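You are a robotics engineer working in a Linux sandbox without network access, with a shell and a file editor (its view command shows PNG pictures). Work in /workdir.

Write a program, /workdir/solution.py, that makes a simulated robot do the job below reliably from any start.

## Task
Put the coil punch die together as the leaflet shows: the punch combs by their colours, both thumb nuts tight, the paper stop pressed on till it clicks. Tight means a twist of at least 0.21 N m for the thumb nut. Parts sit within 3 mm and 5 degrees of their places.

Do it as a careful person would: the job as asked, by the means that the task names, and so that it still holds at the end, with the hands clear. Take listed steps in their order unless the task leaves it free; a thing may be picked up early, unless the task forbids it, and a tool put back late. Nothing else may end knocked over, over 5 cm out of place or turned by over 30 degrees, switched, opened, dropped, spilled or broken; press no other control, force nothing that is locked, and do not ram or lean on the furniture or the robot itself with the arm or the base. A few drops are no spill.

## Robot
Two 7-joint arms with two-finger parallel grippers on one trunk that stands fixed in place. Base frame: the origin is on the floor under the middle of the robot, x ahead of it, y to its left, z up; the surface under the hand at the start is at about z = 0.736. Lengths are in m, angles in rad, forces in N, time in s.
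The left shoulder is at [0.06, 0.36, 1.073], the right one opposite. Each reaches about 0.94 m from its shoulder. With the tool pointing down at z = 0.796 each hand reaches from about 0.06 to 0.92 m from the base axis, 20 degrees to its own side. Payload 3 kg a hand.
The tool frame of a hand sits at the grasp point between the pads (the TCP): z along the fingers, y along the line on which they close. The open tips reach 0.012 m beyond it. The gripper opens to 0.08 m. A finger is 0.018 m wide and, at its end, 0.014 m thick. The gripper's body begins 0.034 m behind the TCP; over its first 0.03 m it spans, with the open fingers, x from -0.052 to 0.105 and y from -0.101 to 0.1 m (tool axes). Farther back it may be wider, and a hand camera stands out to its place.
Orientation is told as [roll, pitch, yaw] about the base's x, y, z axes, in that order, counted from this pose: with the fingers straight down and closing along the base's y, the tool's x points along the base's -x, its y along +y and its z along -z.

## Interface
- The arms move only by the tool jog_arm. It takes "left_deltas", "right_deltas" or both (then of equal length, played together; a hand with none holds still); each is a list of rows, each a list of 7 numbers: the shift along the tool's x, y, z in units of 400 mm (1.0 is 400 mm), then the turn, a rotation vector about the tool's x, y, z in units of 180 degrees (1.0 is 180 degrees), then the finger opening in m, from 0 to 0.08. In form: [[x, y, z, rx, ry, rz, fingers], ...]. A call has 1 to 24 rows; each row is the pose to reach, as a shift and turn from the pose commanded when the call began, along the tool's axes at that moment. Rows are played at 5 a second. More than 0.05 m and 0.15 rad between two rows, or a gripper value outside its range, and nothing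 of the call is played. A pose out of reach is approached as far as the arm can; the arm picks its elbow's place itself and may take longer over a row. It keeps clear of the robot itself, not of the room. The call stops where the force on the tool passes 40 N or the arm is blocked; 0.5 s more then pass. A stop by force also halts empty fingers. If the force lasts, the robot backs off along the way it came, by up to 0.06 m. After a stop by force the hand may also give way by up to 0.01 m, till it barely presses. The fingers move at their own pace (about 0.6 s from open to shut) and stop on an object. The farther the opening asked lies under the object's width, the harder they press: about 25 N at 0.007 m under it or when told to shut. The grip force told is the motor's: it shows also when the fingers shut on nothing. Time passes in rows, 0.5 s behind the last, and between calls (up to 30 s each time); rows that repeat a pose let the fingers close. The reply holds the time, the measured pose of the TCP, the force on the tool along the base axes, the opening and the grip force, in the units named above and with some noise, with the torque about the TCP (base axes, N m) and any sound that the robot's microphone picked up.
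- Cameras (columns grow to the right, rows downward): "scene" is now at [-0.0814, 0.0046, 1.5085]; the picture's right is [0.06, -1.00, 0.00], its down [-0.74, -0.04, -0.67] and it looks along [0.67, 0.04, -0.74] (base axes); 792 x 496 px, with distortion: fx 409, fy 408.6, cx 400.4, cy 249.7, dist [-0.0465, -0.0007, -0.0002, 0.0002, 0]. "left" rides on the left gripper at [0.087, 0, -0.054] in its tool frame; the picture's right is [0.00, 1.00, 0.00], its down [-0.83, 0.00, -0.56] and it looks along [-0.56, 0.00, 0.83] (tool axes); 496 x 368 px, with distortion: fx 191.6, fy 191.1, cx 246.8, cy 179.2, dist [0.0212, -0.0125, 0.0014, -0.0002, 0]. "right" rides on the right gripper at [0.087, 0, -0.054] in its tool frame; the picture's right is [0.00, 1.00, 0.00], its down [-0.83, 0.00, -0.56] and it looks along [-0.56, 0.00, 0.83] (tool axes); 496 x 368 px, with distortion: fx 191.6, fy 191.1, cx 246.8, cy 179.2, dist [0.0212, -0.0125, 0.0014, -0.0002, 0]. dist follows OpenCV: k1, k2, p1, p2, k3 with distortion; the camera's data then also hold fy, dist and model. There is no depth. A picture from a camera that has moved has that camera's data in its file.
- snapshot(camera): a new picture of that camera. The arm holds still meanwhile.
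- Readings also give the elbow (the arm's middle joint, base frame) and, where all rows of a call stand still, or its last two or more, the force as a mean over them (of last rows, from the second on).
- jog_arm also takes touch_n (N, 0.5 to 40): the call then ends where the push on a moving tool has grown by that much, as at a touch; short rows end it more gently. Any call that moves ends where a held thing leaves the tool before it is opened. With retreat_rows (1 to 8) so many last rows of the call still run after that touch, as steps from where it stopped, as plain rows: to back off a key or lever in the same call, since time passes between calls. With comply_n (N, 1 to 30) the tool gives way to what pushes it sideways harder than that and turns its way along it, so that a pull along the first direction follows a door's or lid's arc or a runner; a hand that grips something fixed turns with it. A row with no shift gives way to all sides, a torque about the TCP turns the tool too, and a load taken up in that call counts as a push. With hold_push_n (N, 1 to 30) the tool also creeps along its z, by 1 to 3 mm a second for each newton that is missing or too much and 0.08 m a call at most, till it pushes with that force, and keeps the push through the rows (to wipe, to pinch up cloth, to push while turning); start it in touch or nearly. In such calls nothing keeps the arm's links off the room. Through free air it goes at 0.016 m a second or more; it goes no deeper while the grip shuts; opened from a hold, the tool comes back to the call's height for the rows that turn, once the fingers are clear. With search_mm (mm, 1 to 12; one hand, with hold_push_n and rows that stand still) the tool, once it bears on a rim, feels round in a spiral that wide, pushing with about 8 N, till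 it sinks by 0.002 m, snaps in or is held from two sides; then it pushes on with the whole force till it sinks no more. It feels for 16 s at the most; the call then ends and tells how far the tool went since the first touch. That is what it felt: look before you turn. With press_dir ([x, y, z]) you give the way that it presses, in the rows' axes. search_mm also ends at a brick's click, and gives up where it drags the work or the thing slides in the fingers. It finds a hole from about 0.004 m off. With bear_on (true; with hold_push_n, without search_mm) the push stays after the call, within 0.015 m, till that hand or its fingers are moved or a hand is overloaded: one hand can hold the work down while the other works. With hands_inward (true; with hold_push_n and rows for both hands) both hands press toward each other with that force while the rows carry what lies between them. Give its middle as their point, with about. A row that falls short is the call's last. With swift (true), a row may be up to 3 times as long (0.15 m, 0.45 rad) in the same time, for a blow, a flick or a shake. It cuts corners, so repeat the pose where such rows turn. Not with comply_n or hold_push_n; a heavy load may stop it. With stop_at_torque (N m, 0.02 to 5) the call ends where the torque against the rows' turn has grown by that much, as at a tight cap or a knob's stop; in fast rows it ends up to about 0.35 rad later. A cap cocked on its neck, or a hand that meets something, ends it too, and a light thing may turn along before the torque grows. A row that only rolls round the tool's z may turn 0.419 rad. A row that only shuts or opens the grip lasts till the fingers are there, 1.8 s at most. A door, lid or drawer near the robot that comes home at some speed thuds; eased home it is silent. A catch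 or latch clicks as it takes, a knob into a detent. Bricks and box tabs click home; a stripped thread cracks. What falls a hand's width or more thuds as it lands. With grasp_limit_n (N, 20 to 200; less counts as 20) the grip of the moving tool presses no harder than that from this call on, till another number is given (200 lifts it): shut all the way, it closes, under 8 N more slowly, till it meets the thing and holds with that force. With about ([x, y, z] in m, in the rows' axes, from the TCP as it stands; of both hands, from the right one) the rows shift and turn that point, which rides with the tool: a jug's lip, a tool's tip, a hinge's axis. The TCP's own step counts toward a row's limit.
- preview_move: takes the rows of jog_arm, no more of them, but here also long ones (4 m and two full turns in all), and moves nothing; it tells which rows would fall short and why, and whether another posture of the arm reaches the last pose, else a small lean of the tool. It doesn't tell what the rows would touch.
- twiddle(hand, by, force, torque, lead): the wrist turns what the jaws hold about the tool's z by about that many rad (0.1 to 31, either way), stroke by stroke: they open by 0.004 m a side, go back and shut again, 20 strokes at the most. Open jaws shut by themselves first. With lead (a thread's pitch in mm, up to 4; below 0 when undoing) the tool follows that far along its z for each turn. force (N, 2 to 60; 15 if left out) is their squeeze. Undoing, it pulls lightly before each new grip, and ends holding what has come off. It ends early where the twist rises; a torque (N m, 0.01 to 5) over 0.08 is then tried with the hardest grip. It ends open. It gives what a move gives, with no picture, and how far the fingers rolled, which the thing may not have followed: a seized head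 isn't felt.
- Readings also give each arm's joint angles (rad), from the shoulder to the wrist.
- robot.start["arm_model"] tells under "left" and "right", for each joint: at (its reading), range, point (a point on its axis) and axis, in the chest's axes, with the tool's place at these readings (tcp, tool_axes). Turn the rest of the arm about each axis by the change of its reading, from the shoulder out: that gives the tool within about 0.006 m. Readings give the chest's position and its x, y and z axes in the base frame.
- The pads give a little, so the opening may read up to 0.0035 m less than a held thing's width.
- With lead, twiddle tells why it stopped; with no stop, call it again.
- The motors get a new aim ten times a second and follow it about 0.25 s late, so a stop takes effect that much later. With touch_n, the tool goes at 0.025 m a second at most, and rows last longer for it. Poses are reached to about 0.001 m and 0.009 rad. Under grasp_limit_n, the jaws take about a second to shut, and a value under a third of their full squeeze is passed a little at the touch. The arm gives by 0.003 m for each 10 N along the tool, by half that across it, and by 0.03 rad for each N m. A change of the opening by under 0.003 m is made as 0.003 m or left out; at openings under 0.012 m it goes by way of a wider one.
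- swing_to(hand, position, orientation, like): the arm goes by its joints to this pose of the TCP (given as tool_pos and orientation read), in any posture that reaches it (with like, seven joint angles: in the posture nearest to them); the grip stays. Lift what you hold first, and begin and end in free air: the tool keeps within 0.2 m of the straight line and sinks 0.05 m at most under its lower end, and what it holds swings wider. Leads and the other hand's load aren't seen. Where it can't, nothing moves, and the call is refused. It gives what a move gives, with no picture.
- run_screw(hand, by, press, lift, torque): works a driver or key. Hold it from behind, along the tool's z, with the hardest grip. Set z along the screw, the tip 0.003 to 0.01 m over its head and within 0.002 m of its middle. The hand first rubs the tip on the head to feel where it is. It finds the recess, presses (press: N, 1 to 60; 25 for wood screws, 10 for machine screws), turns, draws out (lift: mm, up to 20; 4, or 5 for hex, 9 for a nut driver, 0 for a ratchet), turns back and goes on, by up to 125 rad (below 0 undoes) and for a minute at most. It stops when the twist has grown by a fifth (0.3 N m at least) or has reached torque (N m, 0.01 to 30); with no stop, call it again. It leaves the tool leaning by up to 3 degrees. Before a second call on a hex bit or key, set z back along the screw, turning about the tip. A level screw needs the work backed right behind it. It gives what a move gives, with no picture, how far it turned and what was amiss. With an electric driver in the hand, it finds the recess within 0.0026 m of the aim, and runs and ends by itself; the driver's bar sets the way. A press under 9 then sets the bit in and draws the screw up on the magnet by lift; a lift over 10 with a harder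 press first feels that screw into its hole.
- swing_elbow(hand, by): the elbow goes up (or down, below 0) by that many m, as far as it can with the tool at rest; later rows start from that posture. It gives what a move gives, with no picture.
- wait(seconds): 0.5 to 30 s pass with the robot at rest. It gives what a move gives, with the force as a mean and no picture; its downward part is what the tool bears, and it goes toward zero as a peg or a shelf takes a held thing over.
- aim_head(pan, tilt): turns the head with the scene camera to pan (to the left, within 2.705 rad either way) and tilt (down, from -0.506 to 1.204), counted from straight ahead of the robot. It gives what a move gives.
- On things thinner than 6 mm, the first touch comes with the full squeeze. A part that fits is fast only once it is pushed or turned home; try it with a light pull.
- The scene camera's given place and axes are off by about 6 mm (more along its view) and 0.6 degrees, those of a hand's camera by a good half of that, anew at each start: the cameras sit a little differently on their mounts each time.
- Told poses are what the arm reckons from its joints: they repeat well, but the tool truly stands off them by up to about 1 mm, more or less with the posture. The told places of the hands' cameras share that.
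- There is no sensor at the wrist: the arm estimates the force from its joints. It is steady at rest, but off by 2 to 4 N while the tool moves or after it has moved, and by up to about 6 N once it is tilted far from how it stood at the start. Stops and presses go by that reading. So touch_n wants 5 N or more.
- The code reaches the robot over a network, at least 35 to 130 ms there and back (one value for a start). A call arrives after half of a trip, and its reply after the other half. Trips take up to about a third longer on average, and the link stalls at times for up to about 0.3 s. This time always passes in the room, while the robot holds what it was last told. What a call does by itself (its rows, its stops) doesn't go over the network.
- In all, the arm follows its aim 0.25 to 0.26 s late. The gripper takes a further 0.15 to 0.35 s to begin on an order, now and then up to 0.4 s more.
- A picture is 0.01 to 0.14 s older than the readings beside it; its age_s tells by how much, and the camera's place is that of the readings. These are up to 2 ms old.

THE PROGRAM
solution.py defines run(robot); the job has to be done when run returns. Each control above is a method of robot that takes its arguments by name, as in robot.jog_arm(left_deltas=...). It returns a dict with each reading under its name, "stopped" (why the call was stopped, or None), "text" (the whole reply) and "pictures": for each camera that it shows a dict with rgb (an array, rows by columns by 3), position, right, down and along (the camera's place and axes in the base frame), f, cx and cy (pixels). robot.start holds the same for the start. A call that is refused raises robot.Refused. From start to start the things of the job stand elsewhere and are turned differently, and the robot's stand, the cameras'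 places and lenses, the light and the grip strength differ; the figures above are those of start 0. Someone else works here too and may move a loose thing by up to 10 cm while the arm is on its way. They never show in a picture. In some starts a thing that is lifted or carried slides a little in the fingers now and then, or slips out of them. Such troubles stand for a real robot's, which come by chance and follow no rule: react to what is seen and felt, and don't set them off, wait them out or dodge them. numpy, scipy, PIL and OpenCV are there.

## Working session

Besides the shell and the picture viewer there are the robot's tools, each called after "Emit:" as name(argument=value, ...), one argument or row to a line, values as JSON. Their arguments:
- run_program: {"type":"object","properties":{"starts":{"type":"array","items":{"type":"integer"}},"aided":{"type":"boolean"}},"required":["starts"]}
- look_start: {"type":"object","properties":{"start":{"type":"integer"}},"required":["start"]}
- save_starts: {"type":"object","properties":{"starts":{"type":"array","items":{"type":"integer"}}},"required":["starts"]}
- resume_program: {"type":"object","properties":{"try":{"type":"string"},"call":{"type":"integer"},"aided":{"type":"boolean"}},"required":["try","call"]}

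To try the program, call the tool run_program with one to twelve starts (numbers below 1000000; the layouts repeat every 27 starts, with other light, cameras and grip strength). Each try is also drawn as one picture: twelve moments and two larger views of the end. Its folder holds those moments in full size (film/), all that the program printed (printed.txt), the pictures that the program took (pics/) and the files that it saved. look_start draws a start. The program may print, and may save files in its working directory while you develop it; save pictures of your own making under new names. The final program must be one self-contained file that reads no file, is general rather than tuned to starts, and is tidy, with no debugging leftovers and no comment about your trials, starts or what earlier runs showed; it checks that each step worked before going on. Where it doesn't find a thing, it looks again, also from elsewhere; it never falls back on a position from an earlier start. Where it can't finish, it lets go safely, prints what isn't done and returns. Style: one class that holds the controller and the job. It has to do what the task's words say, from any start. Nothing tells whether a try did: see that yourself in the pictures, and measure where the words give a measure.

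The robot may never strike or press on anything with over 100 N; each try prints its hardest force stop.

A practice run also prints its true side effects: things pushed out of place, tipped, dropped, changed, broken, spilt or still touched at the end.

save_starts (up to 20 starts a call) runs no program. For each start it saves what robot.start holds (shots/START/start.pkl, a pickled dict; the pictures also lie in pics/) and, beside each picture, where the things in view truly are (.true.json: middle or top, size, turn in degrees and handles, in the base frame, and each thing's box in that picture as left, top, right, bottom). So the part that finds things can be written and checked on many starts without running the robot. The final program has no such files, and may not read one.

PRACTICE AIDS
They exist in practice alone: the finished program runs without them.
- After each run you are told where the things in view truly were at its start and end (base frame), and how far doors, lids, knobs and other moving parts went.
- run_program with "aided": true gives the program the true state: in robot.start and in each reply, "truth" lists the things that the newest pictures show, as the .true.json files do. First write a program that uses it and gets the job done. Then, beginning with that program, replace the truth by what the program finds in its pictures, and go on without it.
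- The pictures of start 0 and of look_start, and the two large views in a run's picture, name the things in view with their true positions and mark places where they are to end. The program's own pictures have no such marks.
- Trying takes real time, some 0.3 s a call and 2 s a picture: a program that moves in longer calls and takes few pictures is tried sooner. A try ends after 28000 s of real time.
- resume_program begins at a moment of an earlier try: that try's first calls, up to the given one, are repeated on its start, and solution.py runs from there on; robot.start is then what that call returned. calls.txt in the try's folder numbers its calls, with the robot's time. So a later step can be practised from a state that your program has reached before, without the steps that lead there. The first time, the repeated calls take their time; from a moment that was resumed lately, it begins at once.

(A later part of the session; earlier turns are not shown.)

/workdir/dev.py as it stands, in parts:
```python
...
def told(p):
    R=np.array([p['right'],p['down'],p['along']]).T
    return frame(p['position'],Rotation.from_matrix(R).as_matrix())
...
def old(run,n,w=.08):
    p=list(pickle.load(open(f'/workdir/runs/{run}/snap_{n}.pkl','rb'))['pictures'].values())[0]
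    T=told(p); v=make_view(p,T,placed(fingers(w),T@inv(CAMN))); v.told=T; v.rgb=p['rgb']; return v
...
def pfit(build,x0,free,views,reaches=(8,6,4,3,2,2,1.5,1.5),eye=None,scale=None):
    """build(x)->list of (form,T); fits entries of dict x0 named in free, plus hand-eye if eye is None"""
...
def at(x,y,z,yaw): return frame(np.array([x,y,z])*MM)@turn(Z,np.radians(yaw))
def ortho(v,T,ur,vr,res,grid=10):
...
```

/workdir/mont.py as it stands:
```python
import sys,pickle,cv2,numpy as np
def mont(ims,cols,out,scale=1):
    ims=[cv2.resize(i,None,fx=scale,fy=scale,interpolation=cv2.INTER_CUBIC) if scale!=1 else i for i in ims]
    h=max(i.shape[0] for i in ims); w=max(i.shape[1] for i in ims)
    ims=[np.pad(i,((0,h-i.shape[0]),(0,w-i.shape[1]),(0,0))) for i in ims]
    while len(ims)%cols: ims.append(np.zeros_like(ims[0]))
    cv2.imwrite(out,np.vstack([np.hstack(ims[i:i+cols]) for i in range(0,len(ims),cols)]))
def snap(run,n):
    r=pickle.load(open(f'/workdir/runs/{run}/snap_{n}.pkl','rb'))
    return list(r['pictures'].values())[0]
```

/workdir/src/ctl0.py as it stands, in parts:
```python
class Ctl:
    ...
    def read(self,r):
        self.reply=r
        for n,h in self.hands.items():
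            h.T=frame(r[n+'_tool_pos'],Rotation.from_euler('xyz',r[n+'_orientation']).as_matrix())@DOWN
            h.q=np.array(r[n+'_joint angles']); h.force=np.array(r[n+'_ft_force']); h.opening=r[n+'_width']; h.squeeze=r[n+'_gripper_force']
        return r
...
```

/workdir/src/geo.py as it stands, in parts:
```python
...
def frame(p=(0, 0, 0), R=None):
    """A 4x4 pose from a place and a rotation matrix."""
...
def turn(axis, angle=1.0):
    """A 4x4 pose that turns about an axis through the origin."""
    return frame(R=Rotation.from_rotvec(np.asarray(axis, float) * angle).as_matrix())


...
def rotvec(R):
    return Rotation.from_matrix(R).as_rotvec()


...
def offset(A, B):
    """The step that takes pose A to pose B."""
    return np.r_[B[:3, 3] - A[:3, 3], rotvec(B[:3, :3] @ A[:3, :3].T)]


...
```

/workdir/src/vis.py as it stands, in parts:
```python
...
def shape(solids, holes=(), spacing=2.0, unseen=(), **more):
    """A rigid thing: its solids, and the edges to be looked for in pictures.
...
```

View /workdir/tmp/a.png

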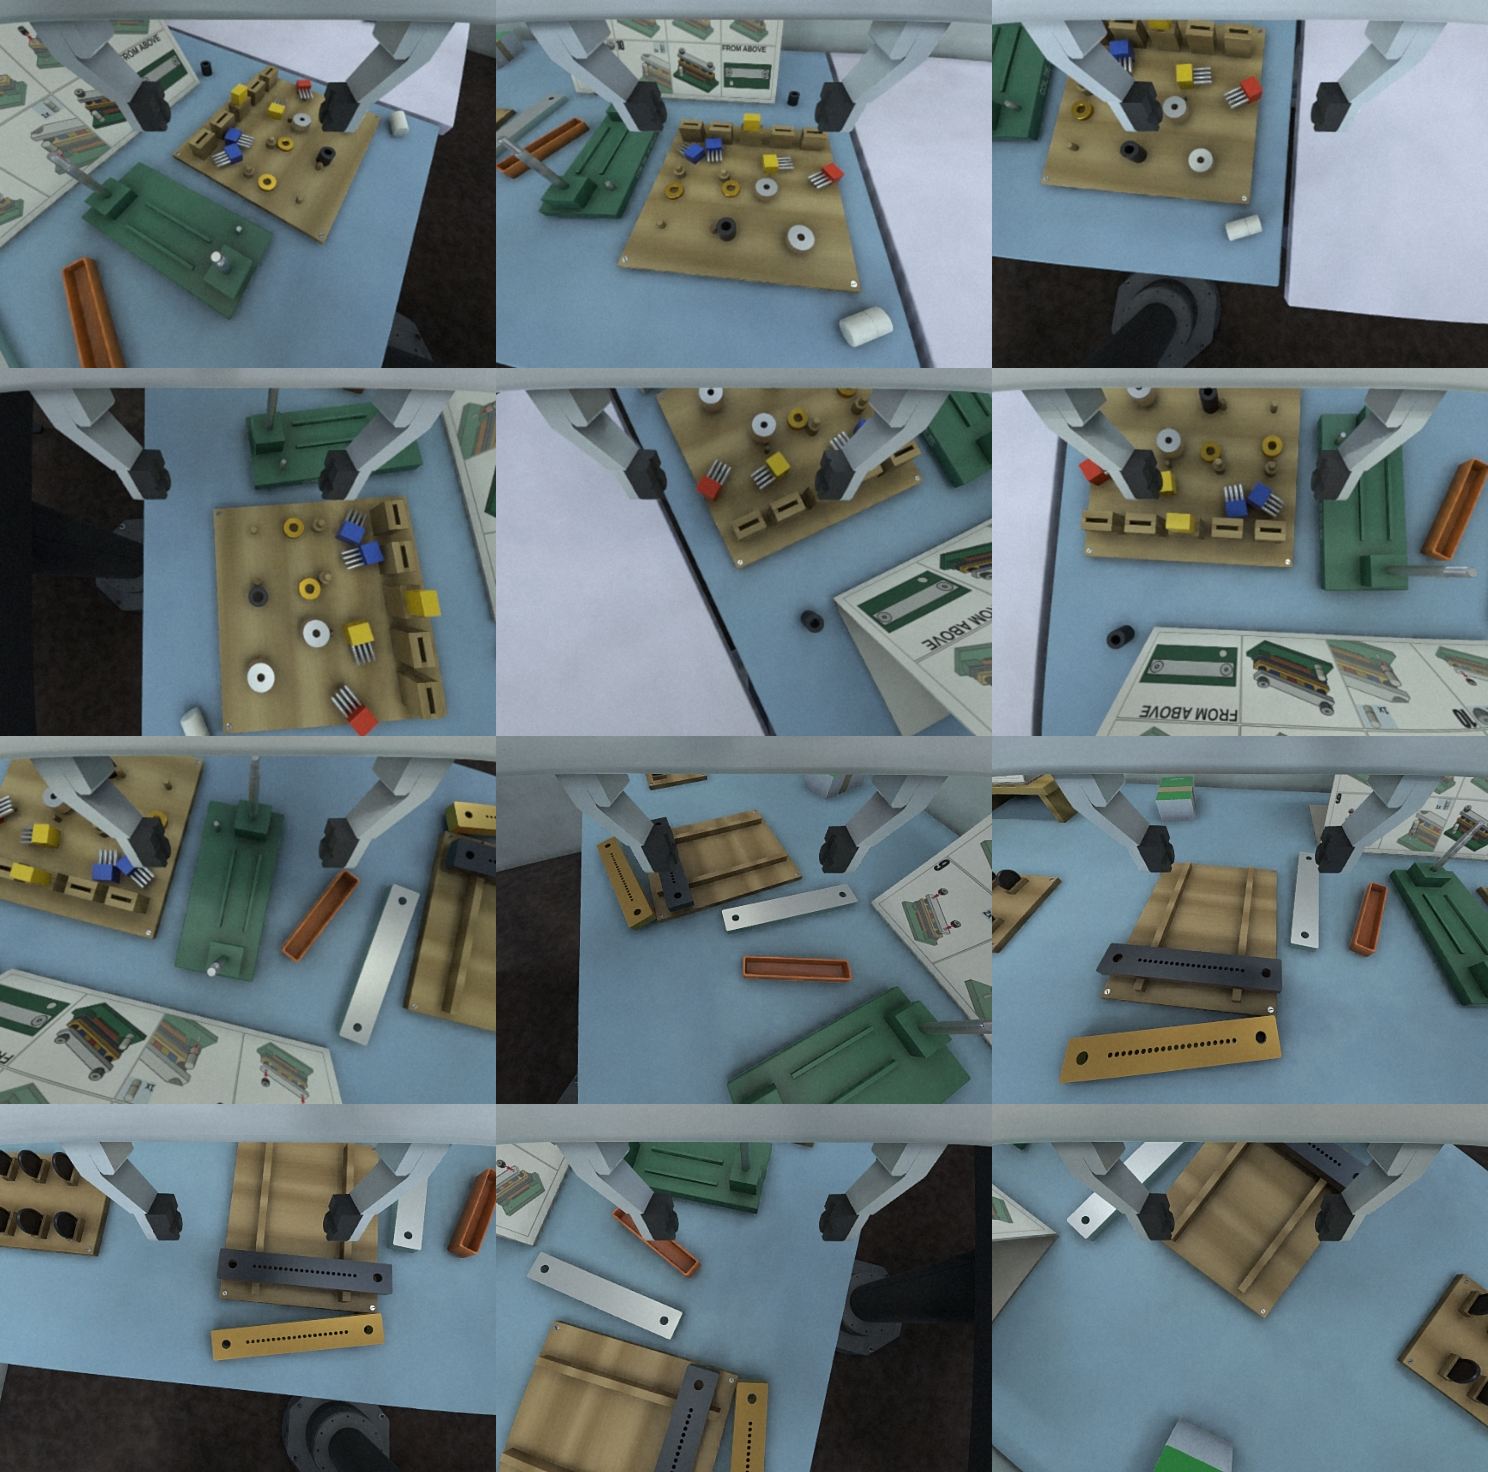

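```bash
cd /workdir && cat tmp/m4.py | head -40; ls runs/010_start0 runs/006_start0 | tr '\n' ' '; python -c "
exec(open('dev.py').read())
E=pickle.load(open('tmp/E_right.pkl','rb'))
F=frame([.565,.336,.746])@turn(Z,np.radians(-6))@frame([.07,-.567,0])
ims=[]
for run,n in (('011_start0','r3'),('011_start0','r5')):
    v=old(run,n); v.T=v.told@E
    ims.append(ortho(v,F,(-150,150),(-150,150),.4,20))
mont(ims,2,'tmp/a.png')
"
```

```text
exec(open('/workdir/dev.py').read())
ER=pickle.load(open('/workdir/tmp/E_right.pkl','rb'));EL=pickle.load(open('/workdir/tmp/E_left.pkl','rb'))
v=old('006_start0','top'); v.T=v.told@ER
w=old('010_start0','l3'); w.T=w.told@EL
mont([ortho(v,at(565,-235,746,-6),(-140,140),(-140,140),.36),ortho(w,at(645,328,746,-6),(-140,140),(-140,140),.36)],2,'/workdir/tmp/a.png')
runs/006_start0: calls.txt film film.png pics printed.txt snap_blue.pkl snap_blue2.pkl snap_die.pkl snap_guide.pkl snap_guide2.pkl snap_holder.pkl snap_holder2.pkl snap_nut.pkl snap_nut2.pkl snap_pil1.pkl snap_pil2.pkl snap_ring.pkl snap_ring2.pkl snap_scene.pkl snap_shoe1.pkl snap_shoe2.pkl snap_stop.pkl snap_stop2.pkl snap_top.pkl snap_yel.pkl snap_yel2.pkl solution.py  runs/010_start0: calls.txt film film.png pics printed.txt snap_held.pkl snap_held2.pkl snap_l0.pkl snap_l1.pkl snap_l2.pkl snap_l3.pkl snap_l4.pkl snap_l5.pkl snap_l6.pkl snap_r0.pkl snap_r1.pkl snap_r2.pkl snap_r3.pkl snap_r4.pkl snap_r5.pkl snap_r6.pkl snap_r7.pkl snap_r8.pkl solution.py 
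```

View /workdir/tmp/a.png

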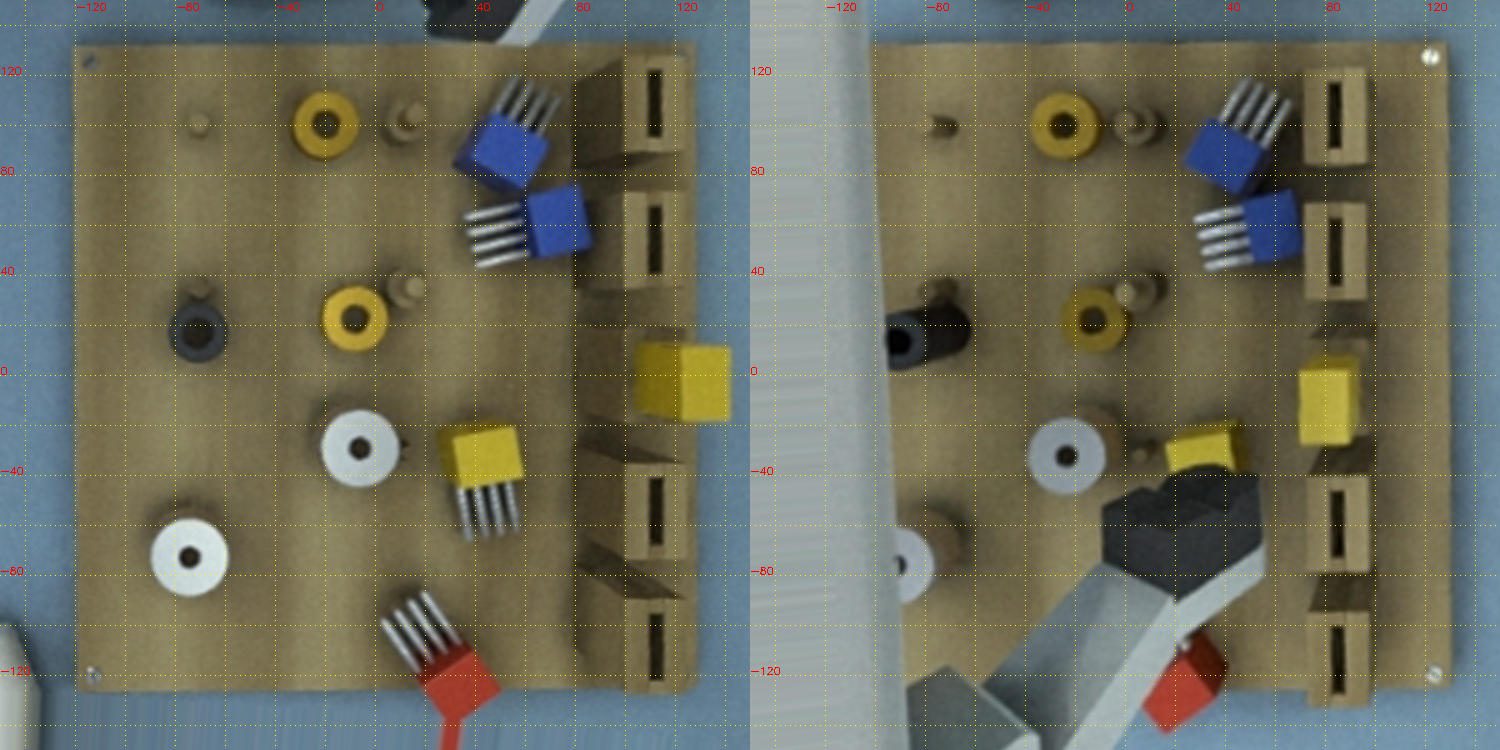

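```bash
cd /workdir && cat >> dev.py <<'EOF'
def rundir(s): return '%03d_start%d'%(11+s//9,s)
def load(s,n): return pickle.load(open(f'/workdir/runs/{rundir(s)}/snap_{n}.pkl','rb'))
def truth(s): return load(s,'scene')['truth']
def layout(s):
    d=[t for t in truth(s) if t['name']=='die plate'][0]
    return frame([*d['centre'][:2],d['centre'][2]-.027])@turn(Z,np.radians(d['yaw']+90))
EOF
cat > tmp/m5.py <<'EOF'
exec(open('/workdir/dev.py').read())
def build(x):
    s=[box((0,0,5),(x['L'],x['W'],10))]
    s+=[box((x['hx'],k*x['hp']+x['hy'],10+x['hh']/2),(x['hl'],x['hw'],x['hh'])) for k in range(-2,3)]
    return [(shape(s,spacing=4),at(x['x'],x['y'],x['z'],x['yaw']))]
res={}
for st in (0,1,2,3,4,5):
    F=layout(st)@frame([.073,-.564,0])
    x0=dict(x=F[0,3]*1000,y=F[1,3]*1000,z=F[2,3]*1000,yaw=np.degrees(np.arctan2(F[1,0],F[0,0])),L=248,W=260,hx=84,hp=48,hy=0,hh=26,hl=22,hw=34)
    vs=[old(rundir(st),f'r{i}') for i in range(7)]
    x,E=pfit(build,x0,list(x0),vs,reaches=(8,6,4,3,2,2,1.5))
    res[st]=(x,E)
pickle.dump(res,open('tmp/board.pkl','wb'))
EOF
time python tmp/m5.py
```

```text
n 2215 med|r| 0.17 {'x': 580.45, 'y': -232.48, 'z': 734.37, 'yaw': -5.54, 'L': 249.48, 'W': 259.27, 'hx': 81.07, 'hp': 48.0, 'hy': 0.01, 'hh': 27.96, 'hl': 13.74, 'hw': 33.82} eye [-3.376  1.721  3.459 -0.852  0.352 -4.262]
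n 2387 med|r| 0.166 {'x': 694.17, 'y': -157.56, 'z': 729.67, 'yaw': 6.91, 'L': 248.92, 'W': 258.81, 'hx': 85.01, 'hp': 48.01, 'hy': 0.05, 'hh': 28.24, 'hl': 21.69, 'hw': 33.72} eye [-2.9   -3.287 -1.494  2.666  3.652  3.026]
n 2366 med|r| 0.229 {'x': 755.25, 'y': -116.5, 'z': 735.41, 'yaw': 6.8, 'L': 249.45, 'W': 259.81, 'hx': 85.21, 'hp': 48.08, 'hy': -0.23, 'hh': 28.18, 'hl': 21.78, 'hw': 33.73} eye [-1.995 -0.677  2.053  4.103 -3.992  2.434]
n 2112 med|r| 0.23 {'x': 639.57, 'y': -196.57, 'z': 735.03, 'yaw': 2.64, 'L': 235.04, 'W': 258.32, 'hx': 85.12, 'hp': 47.92, 'hy': 0.23, 'hh': 28.16, 'hl': 8.89, 'hw': 33.48} eye [-3.203  1.426 -0.633 -2.013  1.108 -4.395]
n 2333 med|r| 0.144 {'x': 632.27, 'y': -133.55, 'z': 737.06, 'yaw': 0.5, 'L': 248.62, 'W': 258.81, 'hx': 85.01, 'hp': 47.96, 'hy': 0.02, 'hh': 28.05, 'hl': 21.78, 'hw': 33.71} eye [-1.397  4.56   6.815  3.386 -4.939  1.68 ]
n 2448 med|r| 0.144 {'x': 677.82, 'y': -267.24, 'z': 738.45, 'yaw': -0.23, 'L': 248.63, 'W': 258.63, 'hx': 85.02, 'hp': 47.98, 'hy': -0.05, 'hh': 28.11, 'hl': 21.67, 'hw': 33.68} eye [ 1.171  1.13   9.102 -1.337 -7.508  0.619]
real	0m9.449s
user	0m9.551s
sys	0m0.079s
```

```bash
cd /workdir && cat > tmp/m6.py <<'EOF'
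exec(open('/workdir/dev.py').read())
import io,contextlib
s=[box((0,0,5),(249,259,10))]+[box((85,k*48,24),(21.8,33.8,28)) for k in range(-2,3)]
B=shape(s,spacing=4)
res={}; st_={n:[] for n in ('r1','r3','r5')}
for st in range(27):
    F=layout(st)@frame([.074,-.564,0])
    x0=dict(x=F[0,3]*1000,y=F[1,3]*1000,z=F[2,3]*1000,yaw=np.degrees(np.arctan2(F[1,0],F[0,0])))
    vs=[old(rundir(st),f'r{i}') for i in range(7) if os.path.exists(f'runs/{rundir(st)}/snap_r{i}.pkl')]
    with contextlib.redirect_stdout(io.StringIO()) as o: x,E=pfit(lambda x:[(B,at(**x))],x0,list(x0),vs,reaches=(12,10,8,6,4,3,2,2,1.5))
    T=at(**x); L=inv(layout(st))@T
    print(st,len(vs),o.getvalue().split()[3],(L[:3,3]*1000).round(0),np.degrees(rotvec(L[:3,:3])[2]).round(1),(offset(np.eye(4),E)*1000).round(1))
    res[st]=(T,E)
    for n in st_:
        v=old(rundir(st),n); v.T=v.told@E
        im=ortho(v,T@frame([0,0,.01]),(-110,70),(-130,130),.4,0).astype(np.float32); st_[n].append(im/np.median(im,(0,1))*120)
pickle.dump(res,open('tmp/board.pkl','wb'))
out=[]
for n in st_:
    im=np.clip((np.median(st_[n],0)-120)*2+130,0,255).astype(np.uint8)
    for k in range(-100,70,20): im[::5,int((k+110)/.4)]=(0,255,255); cv2.putText(im,str(k),(int((k+110)/.4),10),0,.35,(0,0,255))
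    for k in range(-120,130,20): im[int((130-k)/.4),::5]=(0,255,255); cv2.putText(im,str(k),(0,int((130-k)/.4)),0,.35,(0,0,255))
    out.append(im)
mont(out,3,'tmp/a.png')
EOF
time python tmp/m6.py
```

```text
0 7 0.188 [  75. -564.   -1.] 0.5 [-3.4  2.   3.3 -0.5  0.4 -4. ]
1 7 0.187 [  70. -565.   -0.] -0.1 [-2.9 -3.3 -1.4  2.8  3.8  3. ]
2 7 0.271 [  69. -564.   -1.] -0.2 [-1.9 -0.5  1.9  3.7 -4.3  2.3]
3 7 0.159 [  88. -566.   -1.] 2.6 [-2.7  1.3 -1.5 -3.4 -0.7 -3.8]
4 7 0.153 [  65. -566.   -1.] -0.5 [-1.4  4.4  6.9  3.2 -5.1  1.7]
5 7 0.164 [  68. -565.   -2.] -0.2 [ 1.2  1.   9.2 -1.4 -7.6  0.6]
6 7 0.183 [  66. -567.   -1.] -0.5 [ 0.5  0.   3.  -4.3  7.8 -0.2]
7 7 0.159 [  67. -565.   -1.] -0.4 [ 1.4 -0.9  2.9  3.6 -3.7 -4.6]
8 7 0.155 [  75. -565.   -1.] 0.4 [-2.1 -1.9  1.9 -0.6 -4.4  1.9]
9 7 0.622 [  83. -565.   -3.] 4.8 [ -2.1   0.3  -2.9   0.6  -3.2 -12.9]
10 7 0.163 [  71. -564.   -1.] 0.0 [-2.2  1.4 -0.8  0.5 -1.6  0.5]
11 7 0.164 [  71. -565.   -1.] 0.1 [ 4.4  0.3  3.3 -2.2  2.  -1.1]
12 7 0.171 [  75. -565.   -0.] 0.4 [ 2.2  3.2  2.3 -0.4  0.4 -0.3]
13 7 0.168 [  66. -566.   -1.] -0.5 [-1.   0.9 -0.6  4.7  5.3 -0.7]
14 7 0.177 [  72. -566.    0.] 0.2 [-1.   4.  -4.  -1.3  3.6  0.2]
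15 7 0.159 [  67. -565.   -0.] -0.3 [-0.4  4.1  1.8  1.4 -2.5 -0.2]
16 7 0.156 [  71. -564.   -1.] -0.0 [ 0.9  4.1 -1.  -2.  -3.7 -7.9]
17 7 0.16 [  73. -564.   -0.] 0.4 [-5.3  1.  15.4 -3.2 -0.6 -1.9]
18 7 0.175 [  73. -564.   -1.] 0.2 [-1.8  1.9  0.9  3.6 -0.8 -0.4]
19 7 0.829 [  64. -568.  -14.] 1.6 [ -4.4   0.1  14.8   1.7   5.  -10.6]
20 7 0.579 [  73. -563.    4.] -0.3 [  1.1  -0.3  -2.5   4.  -10.2 -24.2]
21 7 0.178 [  64. -569.   -1.] 0.4 [ 0.3 -0.3 -2.5  2.8  0.7 -1.2]
22 7 0.91 [  67. -571.   -5.] -0.2 [  4.6 -12.    1.9 -30.9  -9.4  -8.9]
23 7 0.205 [  68. -566.   -1.] -0.2 [-1.3  2.7  2.9 -1.1 -0.9  6.7]
24 7 0.184 [  70. -564.   -1.] -0.0 [-0.8  0.   1.5  6.   0.7  5.5]
25 7 0.427 [  73. -568.   -1.] -0.0 [ 0.4  2.1 -0.4 -0.8 -0.3  2.1]
26 7 0.952 [  75. -572.  -17.] 0.3 [ -6.4  -7.5  14.  -14.6  16.1  -5.2]
real	0m14.399s
user	0m14.342s
sys	0m0.432s
```

View /workdir/tmp/a.png

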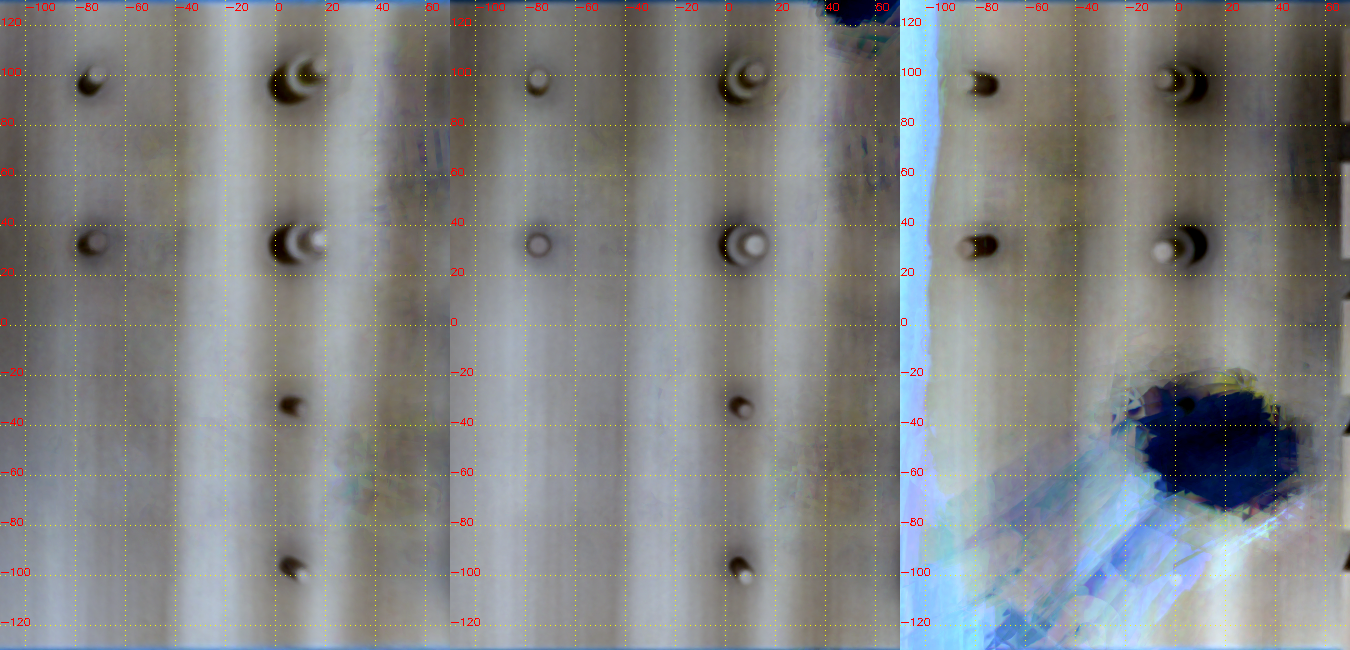

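```bash
cd /workdir && cat > tmp/m7.py <<'EOF'
exec(open('/workdir/dev.py').read())
out=[]
for st in (3,9,19,20,22,25,26,17):
    v=old(rundir(st),'r1')
    F=layout(st)@frame([.070,-.565,.01])
    out.append(ortho(v,F,(-180,180),(-180,180),1,0))
mont(out,4,'tmp/a.png')
EOF
time python tmp/m7.py
```

```text
real	0m0.475s
user	0m0.655s
sys	0m0.032s
```

View /workdir/tmp/a.png

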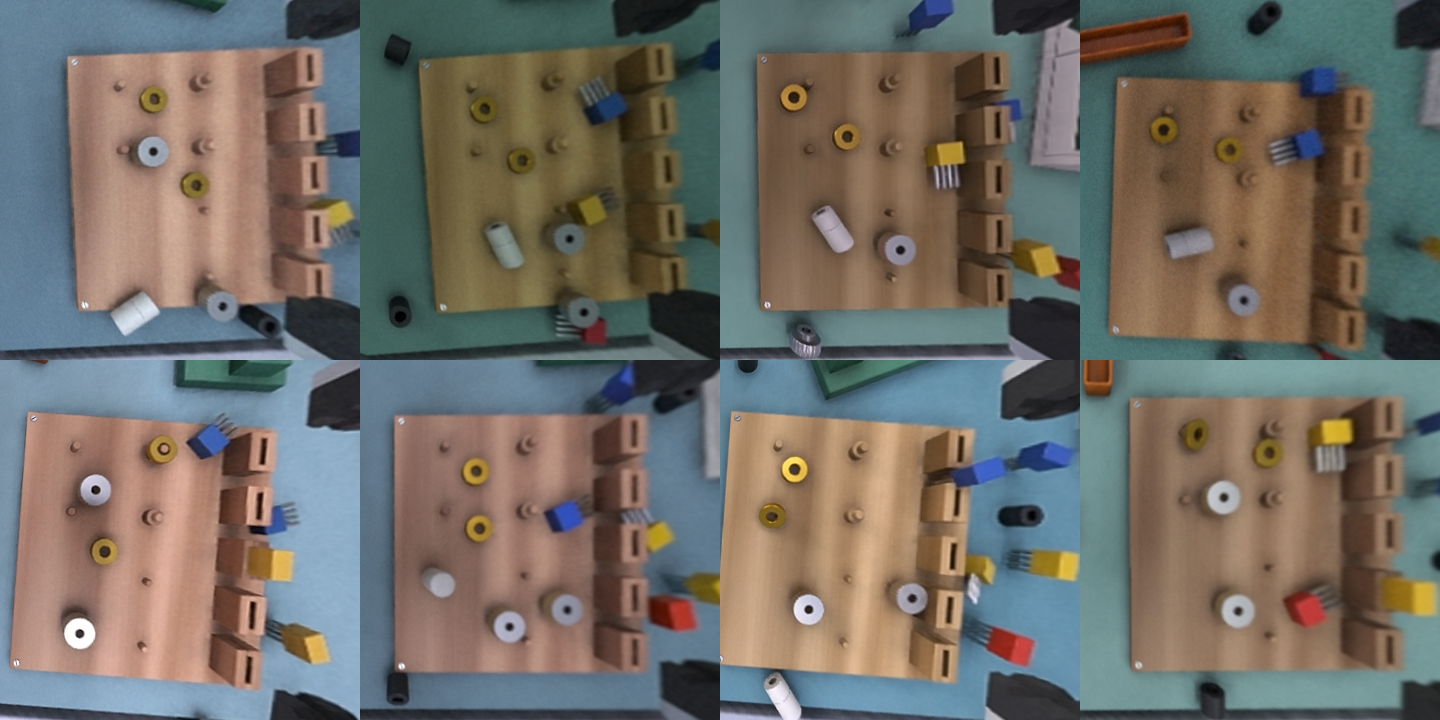

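```bash
cd /workdir && cat > tmp/m8.py <<'EOF'
exec(open('/workdir/dev.py').read())
out=[]
for n in ('blue','yel2','nut','nut2','stop','stop2','pil1','pil2'):
    v=old('006_start0',n)
    im=v.rgb[::-1,::-1,::-1]
    out.append(cv2.resize(im[100:280,160:340],None,fx=2,fy=2,interpolation=cv2.INTER_CUBIC))
mont(out,4,'tmp/a.png')
EOF
time python tmp/m8.py
```

```text
real	0m0.451s
user	0m0.629s
sys	0m0.024s
```

View /workdir/tmp/a.png

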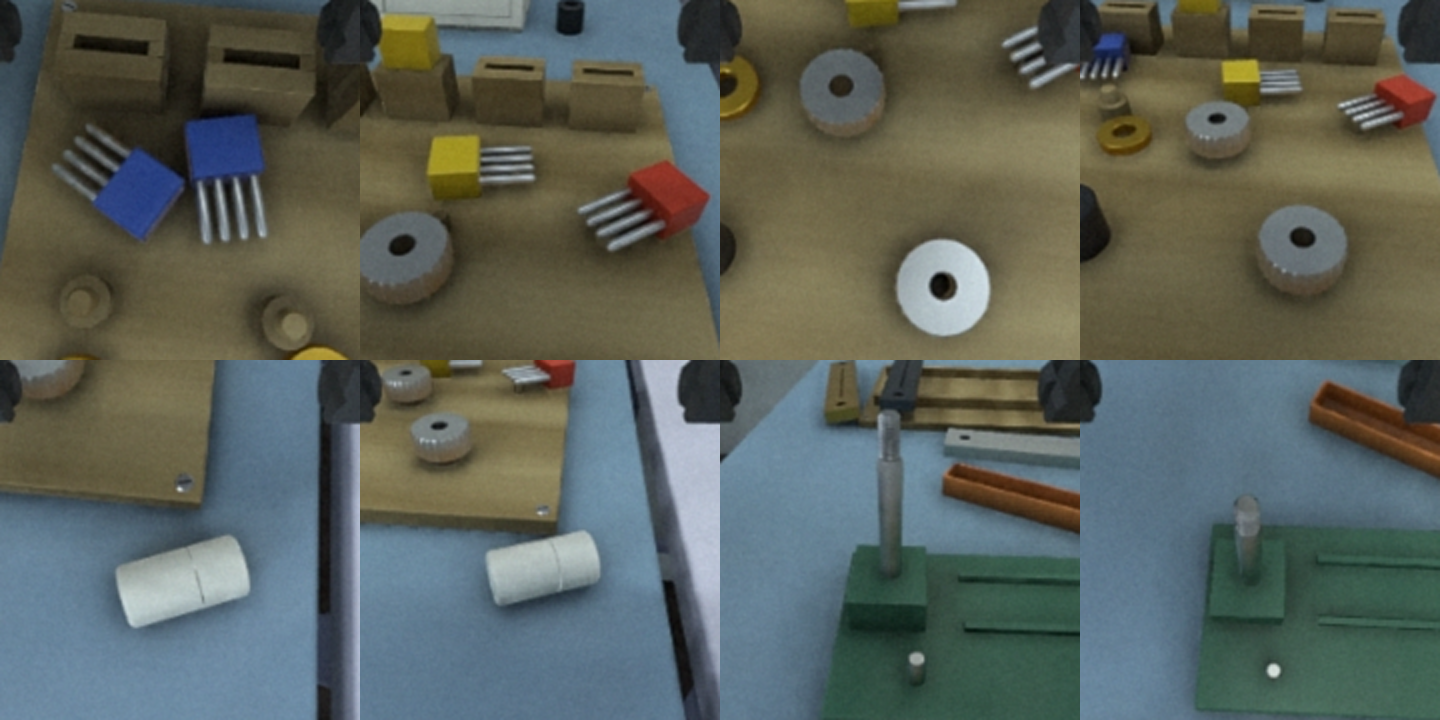

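```bash
cd /workdir
cat > tmp/c1.py <<'EOF'
exec(open('/workdir/dev.py').read())
from collections import defaultdict
d=defaultdict(list)
for s in range(27):
    for t in truth(s):
        if t['tilt'] not in (0,90): d[t['name']].append((s,t['tilt'],round((t['foot_top_z'][1]-t['foot_top_z'][0])*1000)))
for k,v in d.items(): print(k,v)
for s in (0,3,9,19,20):
  for n in ('r1','r3','r5','l1','l3'):
    p=list(load(s,n)['pictures'].values())[0]['rgb'].astype(float)
    a=np.median(p[358:,100:400].reshape(-1,3),0); b=np.median(p[300:320,128:138].reshape(-1,3),0)
    print(s,n,a,b,end=' | ')
  print()
EOF
python tmp/c1.py
```

```text
guide plate [(0, 8, 22)]
punch comb [(0, 93, 18), (5, 88, 27), (8, 99, 22), (11, 4, 45), (12, 98, 22), (12, 12, 43), (18, 101, 23), (19, 8, 45), (21, 73, 28), (21, 116, 33), (23, 2, 43), (25, 6, 46), (26, 103, 34)]
spacer ring [(1, 27, 20), (11, 35, 26), (12, 25, 19), (16, 24, 19), (17, 31, 21), (23, 31, 22), (24, 25, 18), (26, 34, 25)]
top bar [(5, 7, 28), (6, 17, 22), (8, 5, 28), (10, 4, 27), (12, 9, 25), (15, 3, 23), (16, 4, 26), (22, 5, 29), (24, 5, 28)]
thumb nut [(14, 50, 39), (18, 47, 34), (24, 46, 39)]
pillar sleeve [(25, 32, 32)]
0 r1 [147. 161. 171.] [139. 155. 163.] | 0 r3 [142. 151. 155.] [51. 85. 70.] | 0 r5 [154. 164. 163.] [52.5 77.  70.5] | 0 l1 [132. 147. 156.] [167. 172. 168.] | 0 l3 [137. 146. 148.] [109. 140. 160.] | 
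3 r1 [149. 160. 175.] [149.  158.  180.5] | 3 r3 [169. 181. 199.] [109. 141. 163.] | 3 r5 [193. 205. 221.] [ 66.  104.5  92.5] | 3 l1 [136. 139. 155.] [150. 149. 155.] | 3 l3 [136.  138.  149.5] [34.5 30.  31. ] | 
9 r1 [102. 114. 111.] [ 98. 114. 115.] | 9 r3 [116. 131. 130.] [49. 74. 69.] | 9 r5 [115. 130. 128.] [63. 95. 89.] | 9 l1 [118. 124. 129.] [123. 127. 125.] | 9 l3 [120. 126. 129.] [ 79. 112. 113.] | 
19 r1 [135. 131. 147.] [149. 148. 166.] | 19 r3 [140. 135. 152.] [ 79.   99.5 101. ] | 19 r5 [151. 143. 157.] [42. 63. 57.] | 19 l1 [153. 154. 155.] [136.5 139.5 134. ] | 19 l3 [148. 148. 146.] [104.5 140.  129. ] | 
20 r1 [ 90.  94. 108.] [ 84.5  89.  100.5] | 20 r3 [130. 129. 143.] [ 76. 109. 110.] | 20 r5 [128. 128. 139.] [ 75.  104.5 108. ] | 20 l1 [116. 135. 148.] [127. 140. 140.] | 20 l3 [115. 133. 143.] [ 69. 109. 108.] | 
```

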